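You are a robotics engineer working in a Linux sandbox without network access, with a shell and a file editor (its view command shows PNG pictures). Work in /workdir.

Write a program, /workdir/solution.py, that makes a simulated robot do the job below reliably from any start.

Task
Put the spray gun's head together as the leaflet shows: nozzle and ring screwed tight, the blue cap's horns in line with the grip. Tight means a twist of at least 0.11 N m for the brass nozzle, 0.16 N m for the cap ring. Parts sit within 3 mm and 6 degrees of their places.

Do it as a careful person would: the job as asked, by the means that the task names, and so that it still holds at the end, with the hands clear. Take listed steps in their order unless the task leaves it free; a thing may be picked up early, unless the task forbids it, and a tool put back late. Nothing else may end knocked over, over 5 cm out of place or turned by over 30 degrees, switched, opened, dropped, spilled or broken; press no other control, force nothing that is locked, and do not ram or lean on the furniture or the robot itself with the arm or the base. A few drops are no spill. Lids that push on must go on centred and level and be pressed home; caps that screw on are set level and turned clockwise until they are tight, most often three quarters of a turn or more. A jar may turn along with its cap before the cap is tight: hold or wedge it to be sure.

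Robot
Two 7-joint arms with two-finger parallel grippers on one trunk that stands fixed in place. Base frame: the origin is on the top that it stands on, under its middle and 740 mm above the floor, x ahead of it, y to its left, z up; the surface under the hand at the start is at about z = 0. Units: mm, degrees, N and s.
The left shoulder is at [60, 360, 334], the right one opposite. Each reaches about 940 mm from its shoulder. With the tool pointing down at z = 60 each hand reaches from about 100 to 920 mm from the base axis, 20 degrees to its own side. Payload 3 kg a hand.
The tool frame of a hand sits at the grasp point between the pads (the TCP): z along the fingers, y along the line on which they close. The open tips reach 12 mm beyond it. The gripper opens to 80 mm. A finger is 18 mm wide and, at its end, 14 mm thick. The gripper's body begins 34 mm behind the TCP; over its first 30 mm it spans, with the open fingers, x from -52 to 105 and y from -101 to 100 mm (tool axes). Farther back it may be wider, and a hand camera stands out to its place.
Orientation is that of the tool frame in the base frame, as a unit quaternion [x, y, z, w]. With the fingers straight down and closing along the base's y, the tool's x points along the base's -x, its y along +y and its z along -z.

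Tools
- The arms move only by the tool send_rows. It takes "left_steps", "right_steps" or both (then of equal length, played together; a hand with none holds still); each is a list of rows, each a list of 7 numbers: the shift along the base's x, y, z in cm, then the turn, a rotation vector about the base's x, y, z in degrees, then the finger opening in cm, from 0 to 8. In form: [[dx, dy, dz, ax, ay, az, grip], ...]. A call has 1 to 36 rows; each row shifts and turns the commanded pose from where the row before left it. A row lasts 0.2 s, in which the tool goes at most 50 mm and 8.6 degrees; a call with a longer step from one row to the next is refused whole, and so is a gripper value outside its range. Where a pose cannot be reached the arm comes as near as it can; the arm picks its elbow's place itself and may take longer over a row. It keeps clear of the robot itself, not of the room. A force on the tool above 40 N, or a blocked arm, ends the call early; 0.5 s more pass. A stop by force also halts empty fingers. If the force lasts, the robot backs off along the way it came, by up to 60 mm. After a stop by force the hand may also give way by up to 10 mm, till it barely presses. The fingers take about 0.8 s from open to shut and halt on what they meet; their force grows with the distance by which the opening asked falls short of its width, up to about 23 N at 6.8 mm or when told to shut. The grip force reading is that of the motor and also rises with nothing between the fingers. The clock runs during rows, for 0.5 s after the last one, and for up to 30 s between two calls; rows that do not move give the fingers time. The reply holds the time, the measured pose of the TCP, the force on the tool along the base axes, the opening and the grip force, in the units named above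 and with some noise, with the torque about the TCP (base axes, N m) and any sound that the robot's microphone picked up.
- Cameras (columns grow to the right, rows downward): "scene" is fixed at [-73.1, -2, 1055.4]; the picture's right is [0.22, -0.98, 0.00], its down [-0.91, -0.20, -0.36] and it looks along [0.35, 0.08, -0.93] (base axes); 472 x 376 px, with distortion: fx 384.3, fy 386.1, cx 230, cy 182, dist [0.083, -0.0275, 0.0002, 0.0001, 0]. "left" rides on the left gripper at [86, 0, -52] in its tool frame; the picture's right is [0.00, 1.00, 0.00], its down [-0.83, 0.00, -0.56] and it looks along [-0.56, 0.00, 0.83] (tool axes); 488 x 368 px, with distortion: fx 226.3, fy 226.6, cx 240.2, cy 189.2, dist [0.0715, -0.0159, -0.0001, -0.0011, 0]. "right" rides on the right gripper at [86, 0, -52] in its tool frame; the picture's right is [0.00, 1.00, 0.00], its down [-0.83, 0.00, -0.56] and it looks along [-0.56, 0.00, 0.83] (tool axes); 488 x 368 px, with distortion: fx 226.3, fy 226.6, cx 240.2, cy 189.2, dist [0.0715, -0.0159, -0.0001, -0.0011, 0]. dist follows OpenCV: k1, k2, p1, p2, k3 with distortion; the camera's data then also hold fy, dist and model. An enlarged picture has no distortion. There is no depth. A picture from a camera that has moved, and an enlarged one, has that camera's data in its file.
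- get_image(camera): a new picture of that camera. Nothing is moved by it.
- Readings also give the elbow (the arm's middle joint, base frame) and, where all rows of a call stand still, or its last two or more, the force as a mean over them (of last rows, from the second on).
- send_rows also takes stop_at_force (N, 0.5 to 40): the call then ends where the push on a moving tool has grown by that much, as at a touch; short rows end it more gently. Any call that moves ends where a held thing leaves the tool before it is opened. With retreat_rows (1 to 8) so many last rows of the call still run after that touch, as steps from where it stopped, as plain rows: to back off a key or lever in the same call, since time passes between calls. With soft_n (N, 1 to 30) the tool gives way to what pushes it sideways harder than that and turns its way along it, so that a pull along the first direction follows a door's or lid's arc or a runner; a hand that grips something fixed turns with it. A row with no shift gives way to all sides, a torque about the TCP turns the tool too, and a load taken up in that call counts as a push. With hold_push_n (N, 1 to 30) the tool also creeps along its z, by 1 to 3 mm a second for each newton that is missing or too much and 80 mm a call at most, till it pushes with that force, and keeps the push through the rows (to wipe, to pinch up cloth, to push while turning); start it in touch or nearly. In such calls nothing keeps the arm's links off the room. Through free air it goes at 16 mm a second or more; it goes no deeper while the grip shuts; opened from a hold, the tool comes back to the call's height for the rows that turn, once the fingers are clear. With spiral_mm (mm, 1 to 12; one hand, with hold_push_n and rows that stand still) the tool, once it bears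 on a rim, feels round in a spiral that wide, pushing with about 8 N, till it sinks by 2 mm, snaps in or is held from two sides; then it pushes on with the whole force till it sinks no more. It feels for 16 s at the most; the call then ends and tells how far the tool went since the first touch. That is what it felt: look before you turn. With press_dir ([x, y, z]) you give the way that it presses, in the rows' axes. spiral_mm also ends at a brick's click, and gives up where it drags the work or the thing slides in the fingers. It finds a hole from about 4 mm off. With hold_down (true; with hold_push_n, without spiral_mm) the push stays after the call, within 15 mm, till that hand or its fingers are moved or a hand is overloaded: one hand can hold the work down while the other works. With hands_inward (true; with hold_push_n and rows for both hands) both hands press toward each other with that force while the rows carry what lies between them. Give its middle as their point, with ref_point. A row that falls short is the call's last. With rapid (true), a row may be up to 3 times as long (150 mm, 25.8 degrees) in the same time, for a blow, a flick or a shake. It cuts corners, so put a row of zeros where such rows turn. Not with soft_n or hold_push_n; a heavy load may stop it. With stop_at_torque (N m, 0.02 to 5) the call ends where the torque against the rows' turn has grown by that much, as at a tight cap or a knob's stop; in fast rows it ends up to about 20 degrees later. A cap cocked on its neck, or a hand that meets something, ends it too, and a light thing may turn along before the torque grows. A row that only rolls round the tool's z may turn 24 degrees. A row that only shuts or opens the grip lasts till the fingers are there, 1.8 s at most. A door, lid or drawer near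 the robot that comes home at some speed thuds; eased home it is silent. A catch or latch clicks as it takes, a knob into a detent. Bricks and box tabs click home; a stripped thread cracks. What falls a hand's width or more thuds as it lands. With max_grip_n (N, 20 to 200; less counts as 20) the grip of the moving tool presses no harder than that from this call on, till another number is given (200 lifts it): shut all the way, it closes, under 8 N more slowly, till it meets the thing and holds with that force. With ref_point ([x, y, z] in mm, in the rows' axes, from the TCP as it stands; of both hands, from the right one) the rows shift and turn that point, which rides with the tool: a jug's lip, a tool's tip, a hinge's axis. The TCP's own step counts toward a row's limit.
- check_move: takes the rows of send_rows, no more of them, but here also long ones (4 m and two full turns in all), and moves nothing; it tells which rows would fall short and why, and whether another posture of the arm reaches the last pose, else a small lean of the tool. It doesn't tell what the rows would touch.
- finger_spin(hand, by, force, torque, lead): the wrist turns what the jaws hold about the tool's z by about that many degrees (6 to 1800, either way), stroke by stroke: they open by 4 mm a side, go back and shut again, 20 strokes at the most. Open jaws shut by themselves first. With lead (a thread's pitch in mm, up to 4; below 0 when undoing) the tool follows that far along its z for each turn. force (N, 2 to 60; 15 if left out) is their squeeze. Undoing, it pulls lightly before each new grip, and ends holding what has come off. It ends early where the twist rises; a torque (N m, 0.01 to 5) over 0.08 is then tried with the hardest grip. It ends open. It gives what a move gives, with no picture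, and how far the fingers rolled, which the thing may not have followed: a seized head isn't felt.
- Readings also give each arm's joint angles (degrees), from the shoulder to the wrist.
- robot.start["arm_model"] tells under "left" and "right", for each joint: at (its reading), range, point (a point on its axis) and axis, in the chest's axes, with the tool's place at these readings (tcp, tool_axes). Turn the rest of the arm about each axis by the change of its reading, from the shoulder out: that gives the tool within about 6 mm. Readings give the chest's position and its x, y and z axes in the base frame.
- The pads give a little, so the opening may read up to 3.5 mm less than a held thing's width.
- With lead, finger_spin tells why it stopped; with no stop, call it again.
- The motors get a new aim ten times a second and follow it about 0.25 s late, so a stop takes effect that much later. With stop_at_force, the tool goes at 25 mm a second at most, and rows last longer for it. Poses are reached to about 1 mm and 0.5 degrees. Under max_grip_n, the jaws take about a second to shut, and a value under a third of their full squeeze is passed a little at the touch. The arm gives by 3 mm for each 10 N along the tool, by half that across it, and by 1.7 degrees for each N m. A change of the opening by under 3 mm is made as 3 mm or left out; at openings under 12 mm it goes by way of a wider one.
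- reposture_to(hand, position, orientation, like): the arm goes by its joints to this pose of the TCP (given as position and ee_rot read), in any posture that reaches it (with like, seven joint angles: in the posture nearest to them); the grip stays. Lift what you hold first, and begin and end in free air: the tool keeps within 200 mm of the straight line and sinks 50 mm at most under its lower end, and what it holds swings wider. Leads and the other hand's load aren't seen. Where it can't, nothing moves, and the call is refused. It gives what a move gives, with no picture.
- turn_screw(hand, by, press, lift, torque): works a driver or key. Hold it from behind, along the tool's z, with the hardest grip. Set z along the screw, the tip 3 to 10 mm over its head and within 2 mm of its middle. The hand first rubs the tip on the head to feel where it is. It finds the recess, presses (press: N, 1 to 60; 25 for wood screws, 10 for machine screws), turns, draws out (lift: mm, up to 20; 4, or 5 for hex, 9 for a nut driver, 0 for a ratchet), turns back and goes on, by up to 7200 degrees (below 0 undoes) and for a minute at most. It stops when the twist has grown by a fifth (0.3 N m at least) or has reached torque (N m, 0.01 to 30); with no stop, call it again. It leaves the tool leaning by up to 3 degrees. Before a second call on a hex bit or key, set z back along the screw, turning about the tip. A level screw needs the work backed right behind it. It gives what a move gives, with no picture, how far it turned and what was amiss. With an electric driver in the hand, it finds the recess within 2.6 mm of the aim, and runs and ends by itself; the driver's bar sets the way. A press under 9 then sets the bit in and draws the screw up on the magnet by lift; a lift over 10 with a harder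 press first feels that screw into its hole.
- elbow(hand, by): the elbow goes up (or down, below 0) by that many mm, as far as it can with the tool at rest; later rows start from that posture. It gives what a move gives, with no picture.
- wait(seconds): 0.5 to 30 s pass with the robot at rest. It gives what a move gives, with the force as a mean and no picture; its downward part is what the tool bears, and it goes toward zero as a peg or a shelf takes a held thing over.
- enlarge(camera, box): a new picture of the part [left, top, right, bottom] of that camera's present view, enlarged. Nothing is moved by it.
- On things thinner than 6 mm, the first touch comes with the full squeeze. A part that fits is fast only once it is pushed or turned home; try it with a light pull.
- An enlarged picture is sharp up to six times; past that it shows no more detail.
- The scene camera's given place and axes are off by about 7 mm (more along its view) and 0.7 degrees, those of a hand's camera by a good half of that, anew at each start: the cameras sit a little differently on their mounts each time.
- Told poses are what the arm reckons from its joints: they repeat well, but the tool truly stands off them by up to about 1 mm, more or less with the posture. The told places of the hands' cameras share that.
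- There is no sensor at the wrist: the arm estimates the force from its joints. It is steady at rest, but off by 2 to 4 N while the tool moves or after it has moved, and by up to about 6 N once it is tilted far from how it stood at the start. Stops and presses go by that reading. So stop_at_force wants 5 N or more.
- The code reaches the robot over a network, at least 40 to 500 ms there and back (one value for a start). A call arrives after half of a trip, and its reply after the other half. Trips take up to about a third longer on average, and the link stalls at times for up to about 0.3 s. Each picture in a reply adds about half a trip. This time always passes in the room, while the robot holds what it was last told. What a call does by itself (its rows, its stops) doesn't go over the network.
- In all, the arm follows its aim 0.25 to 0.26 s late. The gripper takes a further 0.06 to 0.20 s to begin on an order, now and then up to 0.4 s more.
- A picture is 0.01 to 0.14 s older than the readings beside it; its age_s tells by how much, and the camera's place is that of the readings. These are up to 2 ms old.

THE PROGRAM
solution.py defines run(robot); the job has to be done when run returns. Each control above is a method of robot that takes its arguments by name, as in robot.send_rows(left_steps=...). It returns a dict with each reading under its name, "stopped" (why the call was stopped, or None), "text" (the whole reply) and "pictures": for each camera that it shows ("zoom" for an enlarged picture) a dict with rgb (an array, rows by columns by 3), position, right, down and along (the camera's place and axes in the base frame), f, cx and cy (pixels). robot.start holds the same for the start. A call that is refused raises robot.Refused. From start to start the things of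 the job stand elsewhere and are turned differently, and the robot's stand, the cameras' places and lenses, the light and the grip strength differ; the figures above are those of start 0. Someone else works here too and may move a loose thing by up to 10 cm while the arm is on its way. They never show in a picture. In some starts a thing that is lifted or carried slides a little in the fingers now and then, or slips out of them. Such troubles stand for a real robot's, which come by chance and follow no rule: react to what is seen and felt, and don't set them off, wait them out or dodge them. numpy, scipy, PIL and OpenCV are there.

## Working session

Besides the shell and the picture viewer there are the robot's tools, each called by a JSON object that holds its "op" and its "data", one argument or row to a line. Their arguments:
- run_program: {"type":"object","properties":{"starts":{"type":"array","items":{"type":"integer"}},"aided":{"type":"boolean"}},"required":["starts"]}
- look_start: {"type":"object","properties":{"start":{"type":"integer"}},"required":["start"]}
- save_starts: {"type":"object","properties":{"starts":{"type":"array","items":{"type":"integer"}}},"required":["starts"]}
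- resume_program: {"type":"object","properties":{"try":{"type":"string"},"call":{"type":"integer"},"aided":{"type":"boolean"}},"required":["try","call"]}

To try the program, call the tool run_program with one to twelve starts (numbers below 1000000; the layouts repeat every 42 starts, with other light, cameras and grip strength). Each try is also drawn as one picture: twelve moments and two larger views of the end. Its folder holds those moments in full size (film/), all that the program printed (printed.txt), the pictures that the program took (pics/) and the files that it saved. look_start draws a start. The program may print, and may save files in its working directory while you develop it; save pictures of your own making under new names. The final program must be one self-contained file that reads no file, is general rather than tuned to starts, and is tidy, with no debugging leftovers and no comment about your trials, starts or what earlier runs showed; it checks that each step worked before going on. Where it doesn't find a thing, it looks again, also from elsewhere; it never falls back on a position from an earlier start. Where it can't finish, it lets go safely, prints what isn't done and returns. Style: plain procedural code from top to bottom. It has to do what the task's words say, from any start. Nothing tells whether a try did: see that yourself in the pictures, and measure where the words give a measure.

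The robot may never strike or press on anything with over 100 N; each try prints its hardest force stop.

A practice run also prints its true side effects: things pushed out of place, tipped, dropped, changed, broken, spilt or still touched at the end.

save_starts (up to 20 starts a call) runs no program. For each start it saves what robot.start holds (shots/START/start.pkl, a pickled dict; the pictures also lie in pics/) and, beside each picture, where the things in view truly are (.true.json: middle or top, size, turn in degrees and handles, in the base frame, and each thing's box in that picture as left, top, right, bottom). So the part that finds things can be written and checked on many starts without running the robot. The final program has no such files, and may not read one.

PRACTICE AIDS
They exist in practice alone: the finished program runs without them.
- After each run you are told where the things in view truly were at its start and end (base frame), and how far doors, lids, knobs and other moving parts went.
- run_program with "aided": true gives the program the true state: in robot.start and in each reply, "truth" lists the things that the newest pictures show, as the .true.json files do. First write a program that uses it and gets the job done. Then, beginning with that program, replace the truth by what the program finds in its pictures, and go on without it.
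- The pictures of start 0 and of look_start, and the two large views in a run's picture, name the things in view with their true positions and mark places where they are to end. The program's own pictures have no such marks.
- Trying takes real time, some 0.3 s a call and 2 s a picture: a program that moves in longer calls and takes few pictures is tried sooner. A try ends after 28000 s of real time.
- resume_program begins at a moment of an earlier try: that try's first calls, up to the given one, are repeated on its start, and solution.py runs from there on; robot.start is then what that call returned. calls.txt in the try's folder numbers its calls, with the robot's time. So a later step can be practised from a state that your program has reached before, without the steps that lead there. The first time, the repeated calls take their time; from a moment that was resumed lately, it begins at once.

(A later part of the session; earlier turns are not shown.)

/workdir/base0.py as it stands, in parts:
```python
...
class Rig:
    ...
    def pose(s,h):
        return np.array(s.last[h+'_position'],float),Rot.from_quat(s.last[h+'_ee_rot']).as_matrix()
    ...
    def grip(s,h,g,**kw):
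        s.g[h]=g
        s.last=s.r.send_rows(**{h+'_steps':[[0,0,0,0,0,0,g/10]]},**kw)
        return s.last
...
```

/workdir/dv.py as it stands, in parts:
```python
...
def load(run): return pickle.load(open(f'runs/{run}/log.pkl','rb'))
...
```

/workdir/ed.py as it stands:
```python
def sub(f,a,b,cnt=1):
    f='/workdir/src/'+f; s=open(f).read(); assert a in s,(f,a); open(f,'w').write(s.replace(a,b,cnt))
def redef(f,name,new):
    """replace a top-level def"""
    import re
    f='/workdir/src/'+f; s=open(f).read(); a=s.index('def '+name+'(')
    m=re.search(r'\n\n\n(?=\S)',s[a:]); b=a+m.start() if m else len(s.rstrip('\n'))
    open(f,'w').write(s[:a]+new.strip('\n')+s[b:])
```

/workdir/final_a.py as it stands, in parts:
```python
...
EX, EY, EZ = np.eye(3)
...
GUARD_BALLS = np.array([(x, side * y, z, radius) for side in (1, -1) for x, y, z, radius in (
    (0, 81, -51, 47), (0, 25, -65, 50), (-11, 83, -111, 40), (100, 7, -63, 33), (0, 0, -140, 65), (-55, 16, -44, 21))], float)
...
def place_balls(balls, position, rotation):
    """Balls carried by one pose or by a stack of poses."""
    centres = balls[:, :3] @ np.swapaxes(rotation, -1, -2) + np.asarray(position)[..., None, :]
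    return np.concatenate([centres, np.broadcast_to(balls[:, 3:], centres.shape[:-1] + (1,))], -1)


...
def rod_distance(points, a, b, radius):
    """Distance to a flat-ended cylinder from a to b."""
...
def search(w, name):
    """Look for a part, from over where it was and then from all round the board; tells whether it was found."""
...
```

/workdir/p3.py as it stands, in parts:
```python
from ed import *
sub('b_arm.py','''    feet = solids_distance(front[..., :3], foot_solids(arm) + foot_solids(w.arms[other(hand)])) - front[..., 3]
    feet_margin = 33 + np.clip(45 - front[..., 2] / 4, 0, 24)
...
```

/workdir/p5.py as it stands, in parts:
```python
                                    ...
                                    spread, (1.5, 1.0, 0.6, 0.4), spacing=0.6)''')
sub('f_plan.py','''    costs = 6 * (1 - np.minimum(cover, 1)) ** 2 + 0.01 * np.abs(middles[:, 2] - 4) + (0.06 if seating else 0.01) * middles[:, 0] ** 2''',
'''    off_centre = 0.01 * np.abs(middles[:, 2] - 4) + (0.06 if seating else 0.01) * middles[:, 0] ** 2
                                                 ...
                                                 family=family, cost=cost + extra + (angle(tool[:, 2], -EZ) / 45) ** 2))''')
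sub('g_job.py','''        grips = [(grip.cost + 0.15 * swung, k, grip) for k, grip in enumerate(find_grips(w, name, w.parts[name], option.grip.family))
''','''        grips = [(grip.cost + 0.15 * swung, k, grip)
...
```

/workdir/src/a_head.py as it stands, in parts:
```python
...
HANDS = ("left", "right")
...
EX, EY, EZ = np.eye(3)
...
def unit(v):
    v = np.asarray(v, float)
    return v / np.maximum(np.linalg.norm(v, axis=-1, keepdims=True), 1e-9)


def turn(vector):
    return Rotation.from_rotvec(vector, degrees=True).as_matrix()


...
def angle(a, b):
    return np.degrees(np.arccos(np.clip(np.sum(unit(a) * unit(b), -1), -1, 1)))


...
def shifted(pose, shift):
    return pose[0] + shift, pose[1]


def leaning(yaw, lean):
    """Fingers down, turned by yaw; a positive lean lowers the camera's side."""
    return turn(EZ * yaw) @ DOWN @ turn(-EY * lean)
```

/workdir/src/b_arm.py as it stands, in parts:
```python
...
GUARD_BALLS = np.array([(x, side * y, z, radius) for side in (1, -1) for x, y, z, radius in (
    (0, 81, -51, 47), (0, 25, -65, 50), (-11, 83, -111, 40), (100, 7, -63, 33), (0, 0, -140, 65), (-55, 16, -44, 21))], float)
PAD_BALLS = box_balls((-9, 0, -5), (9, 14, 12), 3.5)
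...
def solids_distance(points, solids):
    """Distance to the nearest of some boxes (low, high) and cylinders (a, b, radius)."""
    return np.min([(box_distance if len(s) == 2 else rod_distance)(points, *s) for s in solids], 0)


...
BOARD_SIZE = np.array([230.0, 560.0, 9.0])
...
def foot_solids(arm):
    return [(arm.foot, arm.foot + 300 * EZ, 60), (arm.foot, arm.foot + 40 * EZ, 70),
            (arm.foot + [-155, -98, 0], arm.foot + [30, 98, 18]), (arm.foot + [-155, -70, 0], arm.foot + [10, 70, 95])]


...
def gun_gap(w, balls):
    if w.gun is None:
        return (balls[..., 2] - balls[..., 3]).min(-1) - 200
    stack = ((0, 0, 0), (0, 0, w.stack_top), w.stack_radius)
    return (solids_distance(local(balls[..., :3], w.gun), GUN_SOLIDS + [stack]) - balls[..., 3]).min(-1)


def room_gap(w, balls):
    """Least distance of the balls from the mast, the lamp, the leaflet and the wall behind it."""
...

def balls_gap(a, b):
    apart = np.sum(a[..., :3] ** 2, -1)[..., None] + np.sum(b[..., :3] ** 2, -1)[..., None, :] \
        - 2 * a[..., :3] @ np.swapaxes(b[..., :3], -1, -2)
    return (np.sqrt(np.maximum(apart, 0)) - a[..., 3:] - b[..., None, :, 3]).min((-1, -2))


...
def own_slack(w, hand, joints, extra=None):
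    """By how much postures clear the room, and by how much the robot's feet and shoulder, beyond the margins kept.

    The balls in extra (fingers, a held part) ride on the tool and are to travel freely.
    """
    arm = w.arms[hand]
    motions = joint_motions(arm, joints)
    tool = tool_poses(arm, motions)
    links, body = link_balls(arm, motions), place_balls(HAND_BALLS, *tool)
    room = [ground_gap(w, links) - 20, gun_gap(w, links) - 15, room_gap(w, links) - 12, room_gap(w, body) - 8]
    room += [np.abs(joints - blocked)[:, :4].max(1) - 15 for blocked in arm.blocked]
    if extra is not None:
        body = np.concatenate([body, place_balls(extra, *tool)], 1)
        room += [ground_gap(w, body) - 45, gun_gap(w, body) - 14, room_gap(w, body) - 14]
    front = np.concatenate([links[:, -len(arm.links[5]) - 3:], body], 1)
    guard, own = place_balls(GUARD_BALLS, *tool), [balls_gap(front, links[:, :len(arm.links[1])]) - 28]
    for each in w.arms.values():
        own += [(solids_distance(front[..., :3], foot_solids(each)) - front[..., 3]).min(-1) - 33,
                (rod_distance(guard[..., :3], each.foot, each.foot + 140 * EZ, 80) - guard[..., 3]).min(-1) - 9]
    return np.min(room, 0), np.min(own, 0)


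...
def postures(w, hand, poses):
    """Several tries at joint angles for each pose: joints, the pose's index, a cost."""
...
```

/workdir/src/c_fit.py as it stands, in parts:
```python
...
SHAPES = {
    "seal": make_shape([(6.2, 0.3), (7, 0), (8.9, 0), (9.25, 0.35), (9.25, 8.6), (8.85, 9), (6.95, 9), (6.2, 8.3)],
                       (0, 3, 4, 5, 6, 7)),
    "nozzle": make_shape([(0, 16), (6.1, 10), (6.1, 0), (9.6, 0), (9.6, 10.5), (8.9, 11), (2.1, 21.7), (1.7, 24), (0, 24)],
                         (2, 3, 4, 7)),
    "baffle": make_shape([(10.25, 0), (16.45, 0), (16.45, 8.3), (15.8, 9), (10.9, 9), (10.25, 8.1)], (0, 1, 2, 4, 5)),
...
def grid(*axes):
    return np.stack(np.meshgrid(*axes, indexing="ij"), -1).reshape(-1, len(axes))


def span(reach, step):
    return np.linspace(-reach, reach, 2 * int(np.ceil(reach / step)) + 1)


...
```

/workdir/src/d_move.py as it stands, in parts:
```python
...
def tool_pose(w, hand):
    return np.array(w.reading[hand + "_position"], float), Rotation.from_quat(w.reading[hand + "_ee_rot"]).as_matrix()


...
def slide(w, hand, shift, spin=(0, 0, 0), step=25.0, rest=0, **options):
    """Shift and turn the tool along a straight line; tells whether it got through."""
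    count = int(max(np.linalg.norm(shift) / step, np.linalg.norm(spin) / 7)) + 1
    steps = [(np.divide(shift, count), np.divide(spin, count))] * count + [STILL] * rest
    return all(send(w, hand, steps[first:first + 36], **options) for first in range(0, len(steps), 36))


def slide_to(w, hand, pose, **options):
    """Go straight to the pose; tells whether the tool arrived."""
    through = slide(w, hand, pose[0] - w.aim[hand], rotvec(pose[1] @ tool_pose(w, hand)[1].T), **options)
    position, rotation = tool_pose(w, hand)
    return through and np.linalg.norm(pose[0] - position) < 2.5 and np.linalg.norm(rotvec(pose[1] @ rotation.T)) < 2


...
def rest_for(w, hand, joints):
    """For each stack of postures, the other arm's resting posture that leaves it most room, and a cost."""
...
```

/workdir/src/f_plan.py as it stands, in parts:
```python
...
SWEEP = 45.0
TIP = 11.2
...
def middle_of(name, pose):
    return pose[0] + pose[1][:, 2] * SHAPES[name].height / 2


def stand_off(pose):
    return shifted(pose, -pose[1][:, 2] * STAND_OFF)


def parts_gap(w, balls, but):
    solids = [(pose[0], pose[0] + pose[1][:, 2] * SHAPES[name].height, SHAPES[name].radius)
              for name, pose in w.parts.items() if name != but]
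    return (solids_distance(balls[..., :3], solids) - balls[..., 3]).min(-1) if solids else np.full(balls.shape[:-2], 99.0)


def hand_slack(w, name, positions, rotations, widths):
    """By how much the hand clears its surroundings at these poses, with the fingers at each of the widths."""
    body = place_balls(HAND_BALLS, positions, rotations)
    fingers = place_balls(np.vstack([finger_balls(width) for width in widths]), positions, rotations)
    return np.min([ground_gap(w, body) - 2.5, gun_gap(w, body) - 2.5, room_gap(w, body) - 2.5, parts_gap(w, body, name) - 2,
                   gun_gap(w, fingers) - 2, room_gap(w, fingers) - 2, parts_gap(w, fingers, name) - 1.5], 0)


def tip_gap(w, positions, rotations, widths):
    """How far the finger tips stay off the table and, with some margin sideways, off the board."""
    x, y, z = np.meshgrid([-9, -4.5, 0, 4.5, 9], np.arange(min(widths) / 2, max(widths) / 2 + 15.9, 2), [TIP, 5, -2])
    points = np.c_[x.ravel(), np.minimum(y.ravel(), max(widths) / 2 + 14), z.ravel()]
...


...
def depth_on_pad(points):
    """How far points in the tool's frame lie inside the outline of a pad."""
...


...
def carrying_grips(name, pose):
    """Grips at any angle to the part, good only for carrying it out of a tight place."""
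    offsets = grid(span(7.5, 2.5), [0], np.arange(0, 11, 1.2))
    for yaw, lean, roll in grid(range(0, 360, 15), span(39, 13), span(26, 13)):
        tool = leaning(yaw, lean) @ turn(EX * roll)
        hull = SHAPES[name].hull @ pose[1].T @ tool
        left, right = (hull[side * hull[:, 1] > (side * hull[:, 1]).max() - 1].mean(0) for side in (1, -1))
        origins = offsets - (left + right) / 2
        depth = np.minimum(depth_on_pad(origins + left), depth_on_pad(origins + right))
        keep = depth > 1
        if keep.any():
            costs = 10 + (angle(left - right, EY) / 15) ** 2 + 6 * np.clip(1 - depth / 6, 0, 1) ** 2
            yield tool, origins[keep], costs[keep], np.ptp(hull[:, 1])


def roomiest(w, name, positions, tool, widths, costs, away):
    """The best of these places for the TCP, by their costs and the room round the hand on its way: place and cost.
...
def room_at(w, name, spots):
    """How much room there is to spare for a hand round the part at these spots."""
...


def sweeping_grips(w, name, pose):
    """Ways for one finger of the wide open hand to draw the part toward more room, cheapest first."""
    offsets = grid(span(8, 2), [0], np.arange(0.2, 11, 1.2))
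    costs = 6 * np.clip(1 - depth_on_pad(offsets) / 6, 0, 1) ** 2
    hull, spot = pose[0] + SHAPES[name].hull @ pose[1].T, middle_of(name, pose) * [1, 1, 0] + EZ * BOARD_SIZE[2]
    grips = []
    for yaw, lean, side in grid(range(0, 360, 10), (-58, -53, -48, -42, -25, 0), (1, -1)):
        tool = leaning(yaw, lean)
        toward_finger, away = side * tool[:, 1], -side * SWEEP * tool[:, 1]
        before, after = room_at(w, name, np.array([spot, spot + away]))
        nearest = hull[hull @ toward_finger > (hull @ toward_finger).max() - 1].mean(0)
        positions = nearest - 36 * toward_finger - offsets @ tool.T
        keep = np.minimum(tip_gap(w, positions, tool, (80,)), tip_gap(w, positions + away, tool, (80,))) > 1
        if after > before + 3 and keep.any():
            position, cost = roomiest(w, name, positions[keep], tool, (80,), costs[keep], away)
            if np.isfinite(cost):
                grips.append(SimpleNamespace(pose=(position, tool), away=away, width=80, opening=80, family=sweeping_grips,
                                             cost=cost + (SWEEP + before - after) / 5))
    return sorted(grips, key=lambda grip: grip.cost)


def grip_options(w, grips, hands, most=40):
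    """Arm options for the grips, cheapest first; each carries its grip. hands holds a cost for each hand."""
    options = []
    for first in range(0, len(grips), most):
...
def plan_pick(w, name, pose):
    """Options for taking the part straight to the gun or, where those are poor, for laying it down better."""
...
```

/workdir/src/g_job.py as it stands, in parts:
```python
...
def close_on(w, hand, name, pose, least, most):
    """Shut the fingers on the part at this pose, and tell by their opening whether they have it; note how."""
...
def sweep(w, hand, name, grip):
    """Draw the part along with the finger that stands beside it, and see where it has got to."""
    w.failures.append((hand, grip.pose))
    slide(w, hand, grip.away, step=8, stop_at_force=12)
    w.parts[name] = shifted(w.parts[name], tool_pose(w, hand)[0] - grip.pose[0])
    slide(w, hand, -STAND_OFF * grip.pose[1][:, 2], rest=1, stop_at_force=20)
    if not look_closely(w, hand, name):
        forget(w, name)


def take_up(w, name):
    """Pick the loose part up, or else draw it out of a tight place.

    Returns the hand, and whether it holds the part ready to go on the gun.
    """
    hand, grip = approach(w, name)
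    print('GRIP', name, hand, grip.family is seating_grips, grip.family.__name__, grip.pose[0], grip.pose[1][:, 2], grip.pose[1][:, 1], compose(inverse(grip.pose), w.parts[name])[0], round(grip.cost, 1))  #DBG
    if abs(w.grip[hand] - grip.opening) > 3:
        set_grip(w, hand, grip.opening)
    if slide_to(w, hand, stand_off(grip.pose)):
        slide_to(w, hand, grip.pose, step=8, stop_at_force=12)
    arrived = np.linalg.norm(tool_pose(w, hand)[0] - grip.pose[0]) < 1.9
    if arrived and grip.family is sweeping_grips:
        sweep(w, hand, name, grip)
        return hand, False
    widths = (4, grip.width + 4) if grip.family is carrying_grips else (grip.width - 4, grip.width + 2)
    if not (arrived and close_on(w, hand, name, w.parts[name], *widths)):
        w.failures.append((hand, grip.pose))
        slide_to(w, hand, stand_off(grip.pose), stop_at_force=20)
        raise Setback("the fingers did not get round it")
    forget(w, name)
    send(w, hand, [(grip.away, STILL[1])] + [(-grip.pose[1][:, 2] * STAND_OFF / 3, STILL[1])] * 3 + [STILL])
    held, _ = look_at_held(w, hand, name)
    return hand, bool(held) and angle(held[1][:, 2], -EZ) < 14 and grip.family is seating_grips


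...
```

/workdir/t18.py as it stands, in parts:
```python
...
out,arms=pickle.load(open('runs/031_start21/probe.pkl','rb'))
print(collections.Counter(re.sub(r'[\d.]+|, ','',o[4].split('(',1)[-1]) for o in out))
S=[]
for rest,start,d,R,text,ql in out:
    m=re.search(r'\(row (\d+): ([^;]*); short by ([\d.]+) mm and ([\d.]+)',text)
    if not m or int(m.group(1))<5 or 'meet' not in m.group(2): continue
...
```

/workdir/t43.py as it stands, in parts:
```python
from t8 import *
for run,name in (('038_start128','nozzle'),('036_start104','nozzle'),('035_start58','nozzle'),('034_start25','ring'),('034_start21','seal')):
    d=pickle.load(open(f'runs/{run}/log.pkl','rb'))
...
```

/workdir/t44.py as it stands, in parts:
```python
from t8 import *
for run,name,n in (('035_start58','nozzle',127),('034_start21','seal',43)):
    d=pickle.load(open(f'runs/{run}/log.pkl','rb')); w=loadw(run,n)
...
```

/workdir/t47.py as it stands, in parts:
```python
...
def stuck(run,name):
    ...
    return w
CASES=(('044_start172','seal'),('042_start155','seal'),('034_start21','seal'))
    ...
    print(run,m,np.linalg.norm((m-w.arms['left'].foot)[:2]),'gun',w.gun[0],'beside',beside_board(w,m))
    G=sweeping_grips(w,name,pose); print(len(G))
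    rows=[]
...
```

{"op": "run_program", "data": {
  "starts": [172],
  "aided": true
}}

```text
start 172: the program ran to its end; ended at 242 s after 578 calls; force stops 0; side effects: none; picture: runs/045_start172/film.png
truly, at the start (base frame, mm): nozzle seal middle [202.0, 281.0, 5.0], turned -33.0 degrees; air baffle middle [212.0, 57.0, 13.0], turned -158.0 degrees; air cap middle [306.0, -129.0, 27.0], turned 154.0 degrees; brass nozzle middle [187.0, -138.0, 9.0], turned -133.0 degrees; cap ring middle [404.0, 43.0, 20.0], turned 152.0 degrees; spray gun leaflet middle [569.0, 40.0, 133.0], turned -93.0 degrees; spray gun middle [310.0, 113.0, 93.0], turned -90.0 degrees; spray gun work board middle [330.0, 100.0, 5.0], turned -90.0 degrees
truly, at the end (base frame, mm): air cap middle [306.0, -129.0, 27.0], turned 154.0 degrees; brass nozzle middle [187.0, -138.0, 9.0], turned -133.0 degrees; cap ring middle [404.0, 43.0, 20.0], turned 152.0 degrees; spray gun middle [310.0, 113.0, 93.0], turned -90.0 degrees; spray gun work board middle [330.0, 100.0, 5.0], turned -90.0 degrees; spray gun leaflet middle [569.0, 40.0, 133.0], turned -93.0 degrees
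```

```bash
cd /workdir && cp final_a.py solution.py; grep "^q\|cannot\|Error" runs/045_start172/dbg.txt; cat > t48.py <<'E'
from lib import *
import re,collections
out,arms=pickle.load(open('runs/045_start172/probe.pkl','rb')); foot=arms['left'].foot
print(collections.Counter((o[0],o[1],re.sub(r'[\d.]+|, ','',o[5].split('(',1)[-1])[:60]) for o in out))
S=[]
for hand,b,start,d,R,text,g,lean,yaw,roll,q in out:
    m=re.search(r'\(row (\d+): ([^;]*); short by ([\d.]+) mm and ([\d.]+)',text)
    if not m or int(m.group(1))<3 or 'meet' not in m.group(2): continue
    n=int(m.group(1)); p=start-d*(2.5*(n-2)-float(m.group(3)))
    G=place_balls(GUARD_BALLS,p,R); s=rod_distance(G[:,:3],foot,foot+140*EZ,80)-G[:,3]
    S.append((hand=='left',b,g,lean,yaw,roll,np.hypot(*(p-foot)[:2]),s.min(),s.argmin()%6,'body' in m.group(2),float(m.group(3)),p,R))
pickle.dump(S,open('probeS2.pkl','wb'))
A=np.array([s[:11] for s in S],float)
for key in sorted({(a[0],a[1]) for a in A}):
    a=A[(A[:,0]==key[0])&(A[:,1]==key[1])]; print(key,len(a),np.percentile(a[:,7],[0,10,50,90,100]),a[:,9].mean())
a=A[(A[:,0]==0)&(A[:,9]==1)]; print(a[np.argsort(a[:,4])][::4].round().astype(int))
E
python3 t48.py
```

```text
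q right -60 [ 67.5  -3.1   6.7 140.3  77.8  31.6  68.6] [-40.6 -45.    0.5 139.9   0.2  85.1 -40.4]
q right -15 [58.2 37.6  3.2 79.2 42.3 80.2 61.9] [-40.6 -45.    0.5 139.9   0.2  85.1 -40.4]
q left -15 [ 19.7 -19.8  -4.6 151.   -0.8  93.9   1.5] [-40.6 -45.    0.4 139.9   0.3  85.1 -40.5]
q left 15 [ -9.3 -19.9  -5.8 151.   -1.   93.9   1.3] [-40.6 -45.    0.5 139.9   0.4  85.1 -40.5]
q left -60 [ 66.2 -19.9  -6.1 151.   -1.1  93.7   1.7] [-40.6 -45.    0.4 139.9   0.4  85.1 -40.5]
Counter({('left', -15, "row : the arm would meet the robot's body; short by  mm and "): 110, ('left', -60, "row : the arm would meet the robot's body; short by  mm and "): 110, ('right', -60, "row : the arm would meet the robot's body; short by  mm and "): 109, ('left', 15, "row : the arm would meet the robot's body; short by  mm and "): 106, ('right', -15, "row : the arm would meet the robot's body; short by  mm and "): 83, ('right', -15, 'row : the arm is stretched; short by  mm and  degrees; no cl'): 26, ('left', 15, 'every row is in reach'): 4, ('right', -60, 'row : the arm would meet the other arm; short by  mm and  de'): 1, ('right', -15, 'row : the arm would meet the other arm; short by  mm and  de'): 1})
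(np.float64(0.0), np.float64(-60.0)) 87 [-1.96 -1.07  1.44  8.2  51.78] 0.9885057471264368
(np.float64(0.0), np.float64(-15.0)) 84 [-4.23 -2.83 -0.52  5.02 22.31] 0.9880952380952381
(np.float64(1.0), np.float64(-60.0)) 110 [-2.69 -1.27  1.62  5.43 15.47] 1.0
(np.float64(1.0), np.float64(-15.0)) 110 [-5.7  -3.88 -2.08  3.77 17.63] 1.0
(np.float64(1.0), np.float64(15.0)) 106 [-9.32 -7.69 -5.31  0.12 18.46] 1.0
[[  0 -15   8 -46 -59  11 142   4   0   1   4]
 [  0 -15   8 -44 -58   4 149   1   0   1   4]
 [  0 -15   1 -52 -57   0 146   1   0   1   4]
 [  0 -60   8 -45 -51  12 139  12   0   1   4]
 [  0 -15   8 -49 -48   0 134   3   0   1   4]
 [  0 -15   8 -53 -44   0 132   8   3   1   5]
 [  0 -15   8 -55 -41   1 134  13   3   1   4]
 [  0 -15   8 -50 -40   0 129  -1   3   1   4]
 [  0 -15   8 -53 -39   0 132   6   3   1   4]
 [  0 -15   8 -49 -35   0 132   0   3   1   4]
 [  0 -15   1 -43 -32   0 139  -2   3   1   4]
 [  0 -15   8 -57 -29   0 118   1   3   1   3]
 [  0 -15   1 -43 -25  10 136  -2   3   1   3]
 [  0 -60   1 -42 -20   2 144   0   3   1   4]
 [  0 -15   8 -59 -19   2 112   1   3   1   5]
 [  0 -60   8 -52 -16  -2 129   3   3   1   4]
 [  0 -60   8 -39 -15   0 150  -1   3   1   5]
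 [  0 -60   8 -51 -14   4 129   1   3   1   4]
 [  0 -60   8 -42 -12   0 145  -1   3   1   5]
 [  0 -60   1 -42 -11   0 145   0   3   1   5]
 [  0 -60   1 -50  -7   0 132   1   3   1   4]
 [  0 -60   8 -53  -6  -8 127   1   3   1   4]
 [  0 -15   8 -53  -5   0 122  -1   3   1   5]
 [  0 -15   1 -41  -3   7 142  -4   3   1   5]
 [  0 -60   8 -42  -2   2 144  -2   3   1   4]
 [  0 -15   8 -59   2   0 110   0   3   1   5]
 [  0 -15   8 -59   3   0 110  -1   3   1   3]
 [  0 -60   8 -55   5   0 122   3   3   1   4]
 [  0 -60   8 -39   7  -6 148  -2   3   1   3]
 [  0 -60   1 -48   8   0 134   1   3   1   4]
 [  0 -15   8 -49  10   0 130  -2   3   1   5]
 [  0 -15   1 -42  15  -6 142  -3   3   1   4]
 [  0 -15   8 -51  19   0 127  -1   3   1   4]
 [  0 -60   1 -49  21 -11 129   2   3   1   4]
 [  0 -60   8 -45  24   0 142   1   3   1   4]
 [  0 -60   8 -55  28   0 124   3   3   1   4]
 [  0 -60   8 -51  29   0 132   3   3   1   4]
 [  0 -60   1 -53  35  -2 127   2   3   1   4]
 [  0 -60   1 -45  38   0 138   1   3   1   5]
 [  0 -60   8 -50  46  -9 132  11   3   1   5]
 [  0 -60   8 -60  49   0 136   8   0   1   4]
 [  0 -60   8 -49  51  -7 138  10   0   1   5]
 [  0 -60   8 -49  55  -9 142   8   0   1   4]]
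```

```bash
cd /workdir && cat > t49.py <<'E'
from lib import *
from scipy.optimize import least_squares
S,arms=pickle.load(open('probeS.pkl','rb')); foot=arms['left'].foot
S2=pickle.load(open('probeS2.pkl','rb'))
D=[(s[1],s[2],30.,0) for s in S if s[6]]+[(s[11],s[12],s[2]*10,1+s[0]) for s in S2 if s[9]]
P,R,W,K=(np.array(x) for x in zip(*D))
def parts(x):
    b=x[5:].reshape(-1,4); b=np.vstack([b,b*[1,-1,1,1]]); B=place_balls(b,P,R).copy()
    n=len(b)//2
    for k,s in((n-1,1),(2*n-1,-1)): B[:,k,:3]+=s*x[4]*(W-80)[:,None]/2*R[:,:,1]
    c=foot+[x[1],x[2],0]
    return rod_distance(B[...,:3],c-200*EZ,c+x[0]*EZ,80+x[3])-B[...,3]
model=lambda x:parts(x).min(-1)
b0=np.array([(0, 81, -51, 47), (0, 25, -65, 50), (-11, 83, -111, 40), (100, 7, -63, 33), (0, 0, -140, 65), (-55, 16, -44, 21),(0,50,0,30)],float)
x0=np.r_[140,0,0,0,.3,b0.ravel()]
r=least_squares(lambda x:np.r_[model(x),(x-x0)*.03],x0,loss='soft_l1'); m=model(r.x)
print(r.x[:5],'\n',r.x[5:].reshape(-1,4).round(1)); k=parts(r.x).argmin(-1)%7
for kk in range(3): print(kk,np.percentile(m[K==kk],[1,5,25,50,75,95,99]))
for kk in range(7): print('ball',kk,(k==kk).sum(),np.percentile(m[k==kk],[1,5,25,50,75,95,99]) if (k==kk).any() else '')
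bear=np.degrees(np.arctan2(*(P-foot)[:,1::-1].T))
for lo in range(-100,20,20): s=(bear>=lo)&(bear<lo+20); print(lo,s.sum(),np.percentile(m[s],[5,50,95]))
for wv in (10,30,80): s=(W==wv)&(k==6); print(wv,s.sum(),np.percentile(m[s],[5,50,95]) if s.any() else '')
E
python3 t49.py
```

```text
[139.05   4.84  -7.06 -11.87  -0.  ] 
 [[   0.9   79.7  -51.4   52.8]
 [   0.    25.   -65.    50. ]
 [ -14.4   83.5 -112.6   41.5]
 [  91.7    6.3  -62.5   41.8]
 [   0.    -0.  -140.    65. ]
 [ -51.9   15.   -46.3   29.2]
 [ -12.    50.9    7.9   28.5]]
0 [-7.75 -3.3  -1.01  0.09  1.45  4.82 33.8 ]
1 [-4.38 -1.72 -0.72  0.13  0.95  3.71  9.13]
2 [-5.9  -2.21 -1.04 -0.21  0.63  2.45  6.55]
ball 0 252 [-4.3  -2.79 -1.17 -0.04  1.17  3.34 12.05]
ball 1 0 
ball 2 39 [-9.22 -8.19 -2.29 -0.05  1.6   3.84  5.17]
ball 3 399 [-3.46 -1.65 -0.81 -0.05  0.8   4.03  6.99]
ball 4 0 
ball 5 67 [-2.55 -1.74 -0.62 -0.05  0.8   1.43 29.36]
ball 6 108 [-10.47  -5.92  -1.74  -0.04   2.2    5.59   8.89]
-100 36 [-3.08 -0.41 16.75]
-80 281 [-2.35  0.51  4.47]
-60 89 [-4.06 -0.06  2.82]
-40 77 [-5.24 -0.05  4.72]
-20 263 [-2.59 -0.24  3.55]
0 119 [-2.37 -0.21  3.16]
10 18 [-2.81 -0.12  3.  ]
30 20 [-4.32  0.51  3.57]
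80 70 [-5.86 -0.2   7.21]
```

```bash
cd /workdir && cat > t50.py <<'E'
from t47 import *
GB=np.array([(x, side * y, z, radius) for side in (1, -1) for x, y, z, radius in (
    (1, 80, -51, 53), (0, 25, -65, 55), (-14, 83, -113, 43), (92, 6, -62, 42), (0, 0, -140, 70), (-52, 15, -46, 29),(-12,51,8,28))], float)
def guard(w,P,R):
    c=w.arms['left'].foot+[5,-7,0]; g=place_balls(GB,P,R); d=(rod_distance(g[...,:3],c-200*EZ,c+139*EZ,68)-g[...,3]); return d.min(-1),d.argmin(-1)%7
for run,name in CASES:
    w=stuck(run,name); pose=w.parts[name]; m=middle_of(name,pose); pose=shifted(pose,EZ*(4.5-m[2])); foot=w.arms['left'].foot
    print(run,m); rows=[]
    offsets = grid(span(8, 2), [0], np.arange(0.2, 11, 1.2))
    hull=pose[0] + SHAPES[name].hull @ pose[1].T; out=unit((m-foot)*[1,1,0])
    for yaw,lean,roll,side in grid(range(0,360,5),[*range(-56,-37,2),25,29],(0,),(1,-1)):
        tool=leaning(yaw,lean)@turn(EX*roll); tf=side*tool[:,1]; away=-tf*45
        if unit(away)@out<0.15: continue
        nearest=hull[hull @ tf > (hull @ tf).max() - 1].mean(0)+EZ*1.5
        P=nearest-36*tf-offsets@tool.T
        keep=np.minimum(tip_gap(w,P,tool,(80,)),tip_gap(w,P+away,tool,(80,)))>1
        if not keep.any(): continue
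        P=P[keep]; g,kk=guard(w,P,tool)
        if g.max()<-12: continue
        way=P[:,None]+grid([0,1],np.linspace(0,50,3))@[away,-tool[:,2]]
        s=hand_slack(w,name,way,tool,(80,)).min(1); k=np.argmax(np.where(s>0,g,-99))
        if s[k]>0: rows.append((g[k],kk[k],s[k],yaw,lean,roll,unit(away)@out,*offsets[keep][k],*P[k]))
    rows=np.array(rows); print(rows[np.argsort(-rows[:,0])][:10].round(1))
E
time python3 t50.py
```

```text
044_start172 [172.71 334.     6.17]
[[ -0.    3.    0.3 315.  -46.    0.    0.5  -8.    0.    8.6 192.3 352.8  17.7]
 [ -0.3   3.    0.5 320.  -46.    0.    0.5  -6.    0.   11.  193.  352.5  17.9]
 [ -2.2   3.    1.6 320.  -44.    0.    0.5  -4.    0.   11.  193.8 351.9  16.7]
 [ -2.4   3.    0.5 325.  -46.    0.    0.4  -6.    0.   11.  191.5 354.1  17.9]
 [ -2.7   3.    2.6 315.  -44.    0.    0.5  -8.    0.    8.6 192.1 353.   17.7]
 [ -4.1   3.    2.7 320.  -42.    0.    0.5  -2.    0.   11.  194.6 351.2  15.5]
 [ -4.5   5.    0.6 150.   25.    0.    0.3   2.    0.   11.  188.7 356.1  16.8]
 [ -4.5   3.    1.6 325.  -44.    0.    0.4  -4.    0.   11.  192.3 353.5  16.7]
 [ -4.8   3.    0.5 330.  -46.    0.    0.3  -6.    0.   11.  189.5 355.6  17.9]
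 [ -5.2   3.    4.9 315.  -42.    0.    0.5  -8.    0.    8.6 191.8 353.3  17.7]]
042_start155 [112.85 260.45   5.88]
[[ -3.8   3.    0.7 315.  -50.    0.    0.3  -6.    0.   11.   96.9 238.   17.7]
 [ -3.9   0.    1.7 340.  -42.    0.    0.7  -2.    0.   11.  109.  232.9  15.5]
 [ -4.4   3.    0.  335.  -44.    0.    0.6  -6.    0.   11.  104.5 234.3  18.1]
 [ -4.6   3.    0.2 310.  -50.    0.    0.2  -4.    0.   11.   95.7 238.5  16.1]
 [ -4.7   3.    0.  310.  -52.    0.    0.2  -8.    0.    8.6  93.1 241.6  17.6]
 [ -5.1   3.    2.7 335.  -42.    0.    0.6  -2.    0.   11.  106.8 233.2  15.5]
 [ -5.6   0.    5.2 340.  -40.    0.    0.7  -2.    0.   11.  108.7 233.   15.7]
 [ -6.3   3.    4.7 315.  -48.    0.    0.3  -4.    0.   11.   97.6 237.3  16.3]
 [ -6.3   3.    0.8 320.  -48.    0.    0.4  -8.    0.   11.   97.6 237.7  19.3]
 [ -6.6   0.    0.5 340.  -44.    0.    0.7  -8.    0.   11.  105.2 234.2  19.5]]
034_start21 [166.83 385.95   6.35]
[[  1.1   3.    0.5 340.  -46.    0.    0.6  -6.    0.   11.  179.7 410.3  17.9]
 [ -0.6   3.    1.6 340.  -44.    0.    0.6  -4.    0.   11.  180.7 409.9  16.7]
 [ -1.2   3.    0.5 345.  -46.    0.    0.5  -6.    0.   11.  177.4 411.2  17.9]
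 [ -1.3   0.    0.5 335.  -46.    0.    0.6  -6.    0.   11.  181.6 409.1  17.9]
 [ -1.5   0.    1.6 335.  -44.    0.    0.6  -4.    0.   11.  182.5 408.7  16.7]
 [ -1.7   0.    2.7 335.  -42.    0.    0.6  -2.    0.   11.  183.5 408.2  15.5]
 [ -2.1   3.    2.7 340.  -42.    0.    0.6  -2.    0.   11.  181.7 409.5  15.5]
 [ -3.1   3.    1.6 345.  -44.    0.    0.5  -4.    0.   11.  178.4 411.   16.7]
 [ -3.4   0.    5.2 335.  -40.    0.    0.6  -2.    0.   11.  183.2 408.4  15.7]
 [ -3.5   3.    0.5 350.  -46.    0.    0.4  -6.    0.   11.  175.1 412.2  17.9]]
real	0m16.048s
user	0m15.201s
sys	0m1.040s
```

```bash
cd /workdir && cat > t51.py <<'E'
from t47 import *
GB=np.array([(x, side * y, z, radius) for side in (1, -1) for x, y, z, radius in (
    (1, 80, -51, 53), (0, 25, -65, 55), (-14, 83, -113, 43), (92, 6, -62, 42), (0, 0, -140, 70), (-52, 15, -46, 29),(-12,51,8,28))], float)
def guard(w,P,R):
    c=w.arms['left'].foot+[5,-7,0]; g=place_balls(GB,P,R); d=(rod_distance(g[...,:3],c-200*EZ,c+139*EZ,68)-g[...,3]); return d.min(-1),d.argmin(-1)%7
for run,name in CASES:
    w=stuck(run,name); pose=w.parts[name]; m=middle_of(name,pose); pose=shifted(pose,EZ*(4.5-m[2])); foot=w.arms['left'].foot
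    print(run,m); rows=[]
    hull=pose[0] + SHAPES[name].hull @ pose[1].T; out=unit((m-foot)*[1,1,0]); top=hull[hull[:,2]>hull[:,2].max()-1].mean(0)
    for yaw,lean,roll,side in grid(range(0,360,10),[-54,-50,-46,-42,-35,25,32],(0,5,10),(1,-1)):
        tool=leaning(yaw,lean)@turn(-EX*roll*side); away=out*25
        P=(top-tool@[9*np.sign(lean),side*47,TIP])[None]
        other_low=(P[0]+tool@[9*np.sign(lean),-side*47,TIP])[2]
        g,kk=guard(w,P,tool)
        if g.max()<-3: continue
        tg=np.minimum(tip_gap(w,P,tool,(80,)),tip_gap(w,P+away,tool,(80,)))
        way=P[:,None]+grid([0,1],np.linspace(0,50,3))@[away,-tool[:,2]]
        s=hand_slack(w,name,way,tool,(80,)).min(1)
        if s[0]>0 and tg[0]>0: rows.append((g[0],kk[0],s[0],tg[0],yaw,lean,roll,other_low,*P[0]))
    rows=np.array(rows); print(len(rows)); print(rows[np.argsort(-rows[:,0])][:12].round(1))
E
time python3 t51.py
```

```text
044_start172 [172.71 334.     6.17]
20
[[ 15.8   6.    2.1   2.7 320.  -46.    5.    3.1 202.5 371.4  20.2]
 [ 13.1   3.    5.6   8.8 320.  -46.    0.    8.8 204.3 368.8  23.1]
 [ 12.5   3.    0.8   8.8 330.  -50.    0.    8.8 198.6 373.3  22.9]
 [ 11.6   3.    6.6   2.3 320.  -42.    5.    2.7 201.9 371.9  20.1]
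 [  9.8   0.    2.1   2.7 310.  -46.    5.    3.1 208.6 365.6  20.2]
 [  8.3   3.    2.1   2.7 330.  -46.    5.    3.1 195.6 376.   20.2]
 [  7.9   3.   10.4   8.8 320.  -42.    0.    8.8 203.5 369.5  23.1]
 [  6.3   0.    6.6   2.3 310.  -42.    5.    2.7 208.1 366.2  20.1]
 [  6.3   0.    5.6   8.8 310.  -46.    0.    8.8 209.9 362.8  23.1]
 [  6.    3.    5.6   8.8 330.  -46.    0.    8.8 197.8 373.8  23.1]
 [  5.8   3.    0.8   8.8 340.  -50.    0.    8.8 191.4 377.2  22.9]
 [  4.5   3.   14.2   1.6 320.  -35.    5.    2.1 200.9 372.8  19.7]]
042_start155 [112.85 260.45   5.88]
8
[[  9.5   0.    1.    2.7 330.  -46.    5.    3.1  87.9 219.6  20.2]
 [  5.9   0.    8.5   2.3 330.  -42.    5.    2.7  87.2 220.   20.1]
 [  3.    0.    6.9   8.8 330.  -42.    0.    8.8  90.  219.3  23.1]
 [  3.    3.    0.8   8.8 320.  -46.    0.    8.8  84.  223.3  23.1]
 [  0.4   3.   11.6   2.3 320.  -42.    5.    2.7  80.6 225.1  20.1]
 [ -0.9   0.   16.7   1.6 330.  -35.    5.    2.1  86.1 220.7  19.7]
 [ -2.6   3.    7.1   2.7 310.  -46.    5.    3.1  75.5 230.6  20.2]
 [ -2.8   3.   13.2   8.8 320.  -42.    0.    8.8  83.3 223.9  23.1]]
034_start21 [166.83 385.95   6.35]
21
[[ 13.3   6.    0.8   8.8 350.  -50.    0.    8.8 177.7 431.8  22.9]
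 [ 12.6   3.    3.1   2.7 350.  -46.    5.    3.1 174.  433.2  20.2]
 [ 10.1   3.    2.    3.6  10.  -54.    5.    4.  158.9 433.1  20.2]
 [  9.5   3.    5.6   8.8 350.  -46.    0.    8.8 176.8 431.9  23.1]
 [  9.    0.    2.    2.7 340.  -46.    5.    3.1 182.1 431.3  20.2]
 [  8.9   3.    0.8   8.8   0.  -50.    0.    8.8 169.6 433.   22.9]
 [  7.7   3.    7.4   2.3 350.  -42.    5.    2.7 173.2 433.4  20.1]
 [  5.6   0.    0.5   8.8 340.  -46.    0.    8.8 184.6 429.5  23.1]
 [  5.4   0.    5.6   2.3 340.  -42.    5.    2.7 181.3 431.5  20.1]
 [  4.5   3.    3.2   2.7   0.  -46.    5.    3.1 165.7 433.8  20.2]
 [  4.1   3.   10.4   8.8 350.  -42.    0.    8.8 175.8 432.1  23.1]
 [  3.2   3.    5.    8.8  20.  -54.    0.    8.8 154.3 431.4  22.7]]
real	0m1.434s
user	0m1.470s
sys	0m0.152s
```

```bash
cd /workdir && cat > p6.py <<'E'
from ed import *
sub('b_arm.py','''    (0, 81, -51, 47), (0, 25, -65, 50), (-11, 83, -111, 40), (100, 7, -63, 33), (0, 0, -140, 65), (-55, 16, -44, 21))], float)''',
'''    (1, 80, -51, 53), (0, 25, -65, 55), (-14, 83, -113, 45), (92, 6, -62, 42), (0, 0, -140, 70), (-52, 15, -46, 29),
    (-12, 51, 8, 28))], float)''')
sub('b_arm.py','''def balls_gap(a, b):''','''def feet_gap(w, positions, rotations):
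    """How much nearer to its feet the robot would let the hand come from these poses."""
    guard = place_balls(GUARD_BALLS, positions, rotations)
    feet = [(arm.foot + [5, -7, -200], arm.foot + [5, -7, 139], 68) for arm in w.arms.values()]
    return (solids_distance(guard[..., :3], feet) - guard[..., 3]).min(-1)


def balls_gap(a, b):''')
sub('b_arm.py','''    guard, own = place_balls(GUARD_BALLS, *tool), [balls_gap(front, links[:, :len(arm.links[1])]) - 28]
    for each in w.arms.values():
        own += [(solids_distance(front[..., :3], foot_solids(each)) - front[..., 3]).min(-1) - 33,
                (rod_distance(guard[..., :3], each.foot, each.foot + 140 * EZ, 80) - guard[..., 3]).min(-1) - 9]
''','''    own = [balls_gap(front, links[:, :len(arm.links[1])]) - 28, feet_gap(w, *tool) - 9]
    own += [(solids_distance(front[..., :3], foot_solids(each)) - front[..., 3]).min(-1) - 33 for each in w.arms.values()]
''')
sub('f_plan.py','''                   gun_gap(w, fingers) - 2, room_gap(w, fingers) - 2, parts_gap(w, fingers, name) - 1.5], 0)''',
'''                   gun_gap(w, fingers) - 2, room_gap(w, fingers) - 2, parts_gap(w, fingers, name) - 1.5,
                   feet_gap(w, positions, rotations) - 2], 0)''')
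redef('f_plan.py','sweeping_grips','''
def sweeping_grips(w, name, pose):
    """Ways for one finger of the wide open hand to draw the part toward more room, cheapest first.

    The finger stands beside the part or, for a longer reach, bears on its top.
    """
    offsets = grid(span(8, 2), [0], np.arange(0.2, 11, 1.2))
    offset_costs = 6 * np.clip(1 - depth_on_pad(offsets) / 6, 0, 1) ** 2
    hull, spot = pose[0] + SHAPES[name].hull @ pose[1].T, middle_of(name, pose) * [1, 1, 0] + EZ * BOARD_SIZE[2]
    grips = []
    for yaw, lean, side in grid(range(0, 360, 10), (-58, -53, -49, -45, -41, -25, 0, 28), (1, -1)):
        tool = leaning(yaw, lean)
        toward_finger, away = side * tool[:, 1], -side * SWEEP * tool[:, 1]
        before, after = room_at(w, name, np.array([spot, spot + away]))
        beside = farthest(hull, toward_finger) - 36 * toward_finger - offsets @ tool.T
        on_top = farthest(hull, EZ) - 1.8 * EZ - tool @ [9 * np.sign(lean), side * 46, TIP]
        for positions, costs in ((beside, offset_costs), (on_top[None], np.array([9.0]))) if after > before + 3 else ():
            keep = np.minimum(tip_gap(w, positions, tool, (80,)), tip_gap(w, positions + away, tool, (80,))) > 1
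            position, cost = roomiest(w, name, positions[keep], tool, (80,), costs[keep], away) if keep.any() else (None, np.inf)
            if np.isfinite(cost):
                grips.append(SimpleNamespace(pose=(position, tool), away=away, width=80, opening=80, family=sweeping_grips,
                                             cost=cost + (SWEEP + before - after) / 5))
    return sorted(grips, key=lambda grip: grip.cost)
''')
sub('f_plan.py','''def stand_off(pose):''','''def farthest(points, direction):
    """The middle of those points that lie farthest in the direction."""
    along = points @ direction
    return points[along > along.max() - 1].mean(0)


def stand_off(pose):''')
sub('f_plan.py','''        left, right = (hull[side * hull[:, 1] > (side * hull[:, 1]).max() - 1].mean(0) for side in (1, -1))''',
'''        left, right = farthest(hull, EY), farthest(hull, -EY)''')
sub('g_job.py','''    """Draw the part along with the finger that stands beside it, and see where it has got to."""''','''    """Draw the part along with the finger that is at it, and see where it has got to."""''')
sub('g_job.py','''    slide(w, hand, grip.away, step=8, stop_at_force=12)
''','''    slide_to(w, hand, shifted(grip.pose, grip.away), step=8, stop_at_force=15)
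''')
sub('g_job.py','''    arrived = np.linalg.norm(tool_pose(w, hand)[0] - grip.pose[0]) < 1.9
    if arrived and grip.family is sweeping_grips:
''','''    short_by = np.linalg.norm(tool_pose(w, hand)[0] - grip.pose[0])
    if grip.family is sweeping_grips and short_by < 4.5:
''')
sub('g_job.py','''    if not (arrived and close_on(''','''    if not (short_by < 1.9 and close_on(''')
E
python3 p6.py; cat > t52.py <<'E'
from t47 import *
for run,name in CASES+(('038_start128','nozzle'),('036_start104','nozzle'),('035_start58','nozzle'),('034_start25','ring')):
    try: w=stuck(run,name)
    except Exception as e: print(run,repr(e)); continue
    pose=w.parts[name]; t=time.time(); o=plan_pick(w,name,pose); print(run,middle_of(name,pose),len(o),'%.0fs'%(time.time()-t))
    for x in o[:4]: print('   ',x.hand,x.grip.family.__name__,round(x.cost,1),round(x.grip.cost,1),x.pose[0],round(angle(x.pose[1][:,2],-EZ)),x.grip.away,feet_gap(w,*x.pose).round(1),x.joints.round())
E
python3 t52.py
```

```text
044_start172 [172.71 334.     6.17] 55 15s
    right sweeping_grips 63.2 13.4 [203.47 368.24  22.95] 45 [28.93 34.47  0.  ] 11.0 [35. 62. 43. 93. 16. 28. 83.]
    right sweeping_grips 64.5 13.4 [203.47 368.24  22.95] 45 [28.93 34.47  0.  ] 11.0 [63. 51.  9. 89. 60. 42. 61.]
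    right sweeping_grips 64.7 16.7 [204.23 367.6   22.81] 49 [28.93 34.47  0.  ] 15.0 [61. 52. 11. 89. 63. 44. 57.]
    left sweeping_grips 65.6 13.4 [203.47 368.24  22.95] 45 [28.93 34.47  0.  ] 11.0 [ 14.   6.   3. 167. -21.  51.  -3.]
042_start155 [112.85 260.45   5.88] 0 13s
034_start21 [166.83 385.95   6.35] 32 14s
    left sweeping_grips 67.7 16.7 [177.33 430.81  22.99] 49 [ 7.81 44.32  0.  ] 12.9 [-11.  10.   1. 165. -19.  54.  -2.]
    left sweeping_grips 67.9 16.7 [177.33 430.81  22.99] 49 [ 7.81 44.32  0.  ] 12.9 [ -2.  10.  -7. 165. -17.  54.  -4.]
    left sweeping_grips 68.3 16.7 [177.33 430.81  22.99] 49 [ 7.81 44.32  0.  ] 12.9 [-61.  15.  45. 164. -31.  59.   8.]
    left sweeping_grips 68.3 16.7 [177.33 430.81  22.99] 49 [ 7.81 44.32  0.  ] 12.9 [-65.  16.  49. 163. -33.  60.   9.]
038_start128 [288.79 -58.91  18.2 ] 268 11s
    left sweeping_grips 44.8 2.0 [309.48 -74.68  24.65] 45 [44.32 -7.81  0.  ] 150.4 [ 69.  43.   1.  97. -22.  82. -18.]
    left sweeping_grips 44.9 2.0 [309.48 -74.68  24.65] 45 [44.32 -7.81  0.  ] 150.4 [ 83.  44. -14.  97. -12.  79. -25.]
    left sweeping_grips 45.0 2.1 [309.4  -75.13  24.36] 49 [44.32 -7.81  0.  ] 145.7 [ 70.  47.   1.  92. -22.  87. -18.]
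    left sweeping_grips 45.1 2.1 [309.4  -75.13  24.36] 49 [44.32 -7.81  0.  ] 145.7 [ 83.  48. -15.  93. -12.  84. -25.]
036_start104 [ 320.01 -125.81   15.84] 282 10s
    left sweeping_grips 46.8 5.4 [ 306.74 -151.85   29.74] 49 [-28.93 -34.47  -0.  ] 133.6 [ 56.  64.   3.  58.  11. 105.  17.]
    left sweeping_grips 46.9 5.4 [ 306.74 -151.85   29.74] 49 [-28.93 -34.47  -0.  ] 133.6 [ 47.  66.  18.  58.   0. 104.  22.]
    left sweeping_grips 47.3 5.4 [ 306.74 -151.85   29.74] 49 [-28.93 -34.47  -0.  ] 133.6 [ 66.  65. -14.  57.  24. 107.  11.]
    left sweeping_grips 47.8 5.4 [ 306.74 -151.85   29.74] 49 [-28.93 -34.47  -0.  ] 133.6 [ 37.  71.  38.  58. -15. 105.  30.]
035_start58 [549.86 -45.56  12.27] 0 14s
034_start25 [419.83 -56.7   20.76] 55 8s
    left turning_grips 16.7 4.6 [416.69 -56.51  36.93] 22 [ 0.  0. 15.] 287.8 [ 45.  34.   2. 106.   7.  61.  23.]
    left turning_grips 17.1 4.6 [416.69 -56.51  36.93] 22 [ 0.  0. 15.] 287.8 [ 28.  36.  20. 106.  -5.  61.  31.]
    left turning_grips 17.1 4.6 [416.69 -56.51  36.93] 22 [ 0.  0. 15.] 287.8 [ 62.  36. -17. 105.  18.  63.  15.]
    left turning_grips 18.0 4.6 [416.69 -56.51  36.93] 22 [ 0.  0. 15.] 287.8 [ 80.  42. -38. 104.  33.  68.   6.]
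```

```bash
cd /workdir && cat > t53.py <<'E'
from t47 import *
w=stuck('042_start155','seal'); pose=w.parts['seal']; pose=shifted(pose,EZ*(4.7-middle_of('seal',pose)[2]))
G=sweeping_grips(w,'seal',pose); print(len(G),w.parts.keys())
for g in G:
    print(round(g.cost,1),g.pose[0],g.pose[1][:,2],g.away,feet_gap(w,*g.pose).round(1))
    for hand in HANDS:
        for p in (g.pose,stand_off(g.pose),shifted(stand_off(g.pose),g.away)):
            j,o,c=postures(w,hand,[p])
            if len(j):
                room,own=own_slack(w,hand,j); rest,rc=rest_for(w,hand,j[:,None]); print('    ',hand,room.round(),own.round(),rc.round(1))
E
python3 t53.py
```

```text
2 dict_keys(['nozzle', 'baffle', 'cap', 'ring', 'seal'])
13.2 [ 91.19 219.83  21.48] [-0.61  0.35 -0.71] [-22.5  -38.97  -0.  ] 5.5
     left [ -8.  -8.  -8.  -8. -15.  -9.] [-3. -3. -3. -3. -3. -3.] [1. 1. 1. 1. 1. 1.]
     left [  6.   6.   6.   6. -11.   6.] [27. 27. 27. 27. 27. 27.] [1. 1. 1. 1. 1. 1.]
     left [-7. -7. -7. -7. -8. -7.] [43. 43. 43. 43. 43. 43.] [1. 1. 1. 1. 1. 1.]
     right [-8. -8. -8.] [-3. -3. -3.] [0.6 0.6 0.6]
     right [6. 6. 6.] [27. 27. 27.] [0.6 0.6 0.6]
     right [-7. -7. -7.] [43. 43. 43.] [0.6 0.6 0.6]
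14.2 [ 85.23 223.57  21.34] [-0.58  0.49 -0.66] [-28.93 -34.47  -0.  ] 6.9
     left [ -6.  -6.  -6.  -6. -21.  -6.] [-2. -2. -2. -2. -2. -2.] [1. 1. 1. 1. 1. 1.]
     left [-14. -14. -14. -14. -15. -14.] [32. 32. 32. 32. 32. 32.] [1. 1. 1. 1. 1. 1.]
     left [-16. -16. -16. -16. -34. -16.] [52. 52. 52. 52. 52. 52.] [1. 1. 1. 1. 1. 1.]
     right [-6. -6. -6.] [-2. -2. -2.] [0.6 0.6 0.6]
     right [-14. -14. -14.] [32. 32. 32.] [0.6 0.6 0.6]
     right [-29. -16. -77. -16.] [52. 52. 52. 52.] [0.6 0.6 0.6 0.6]
```

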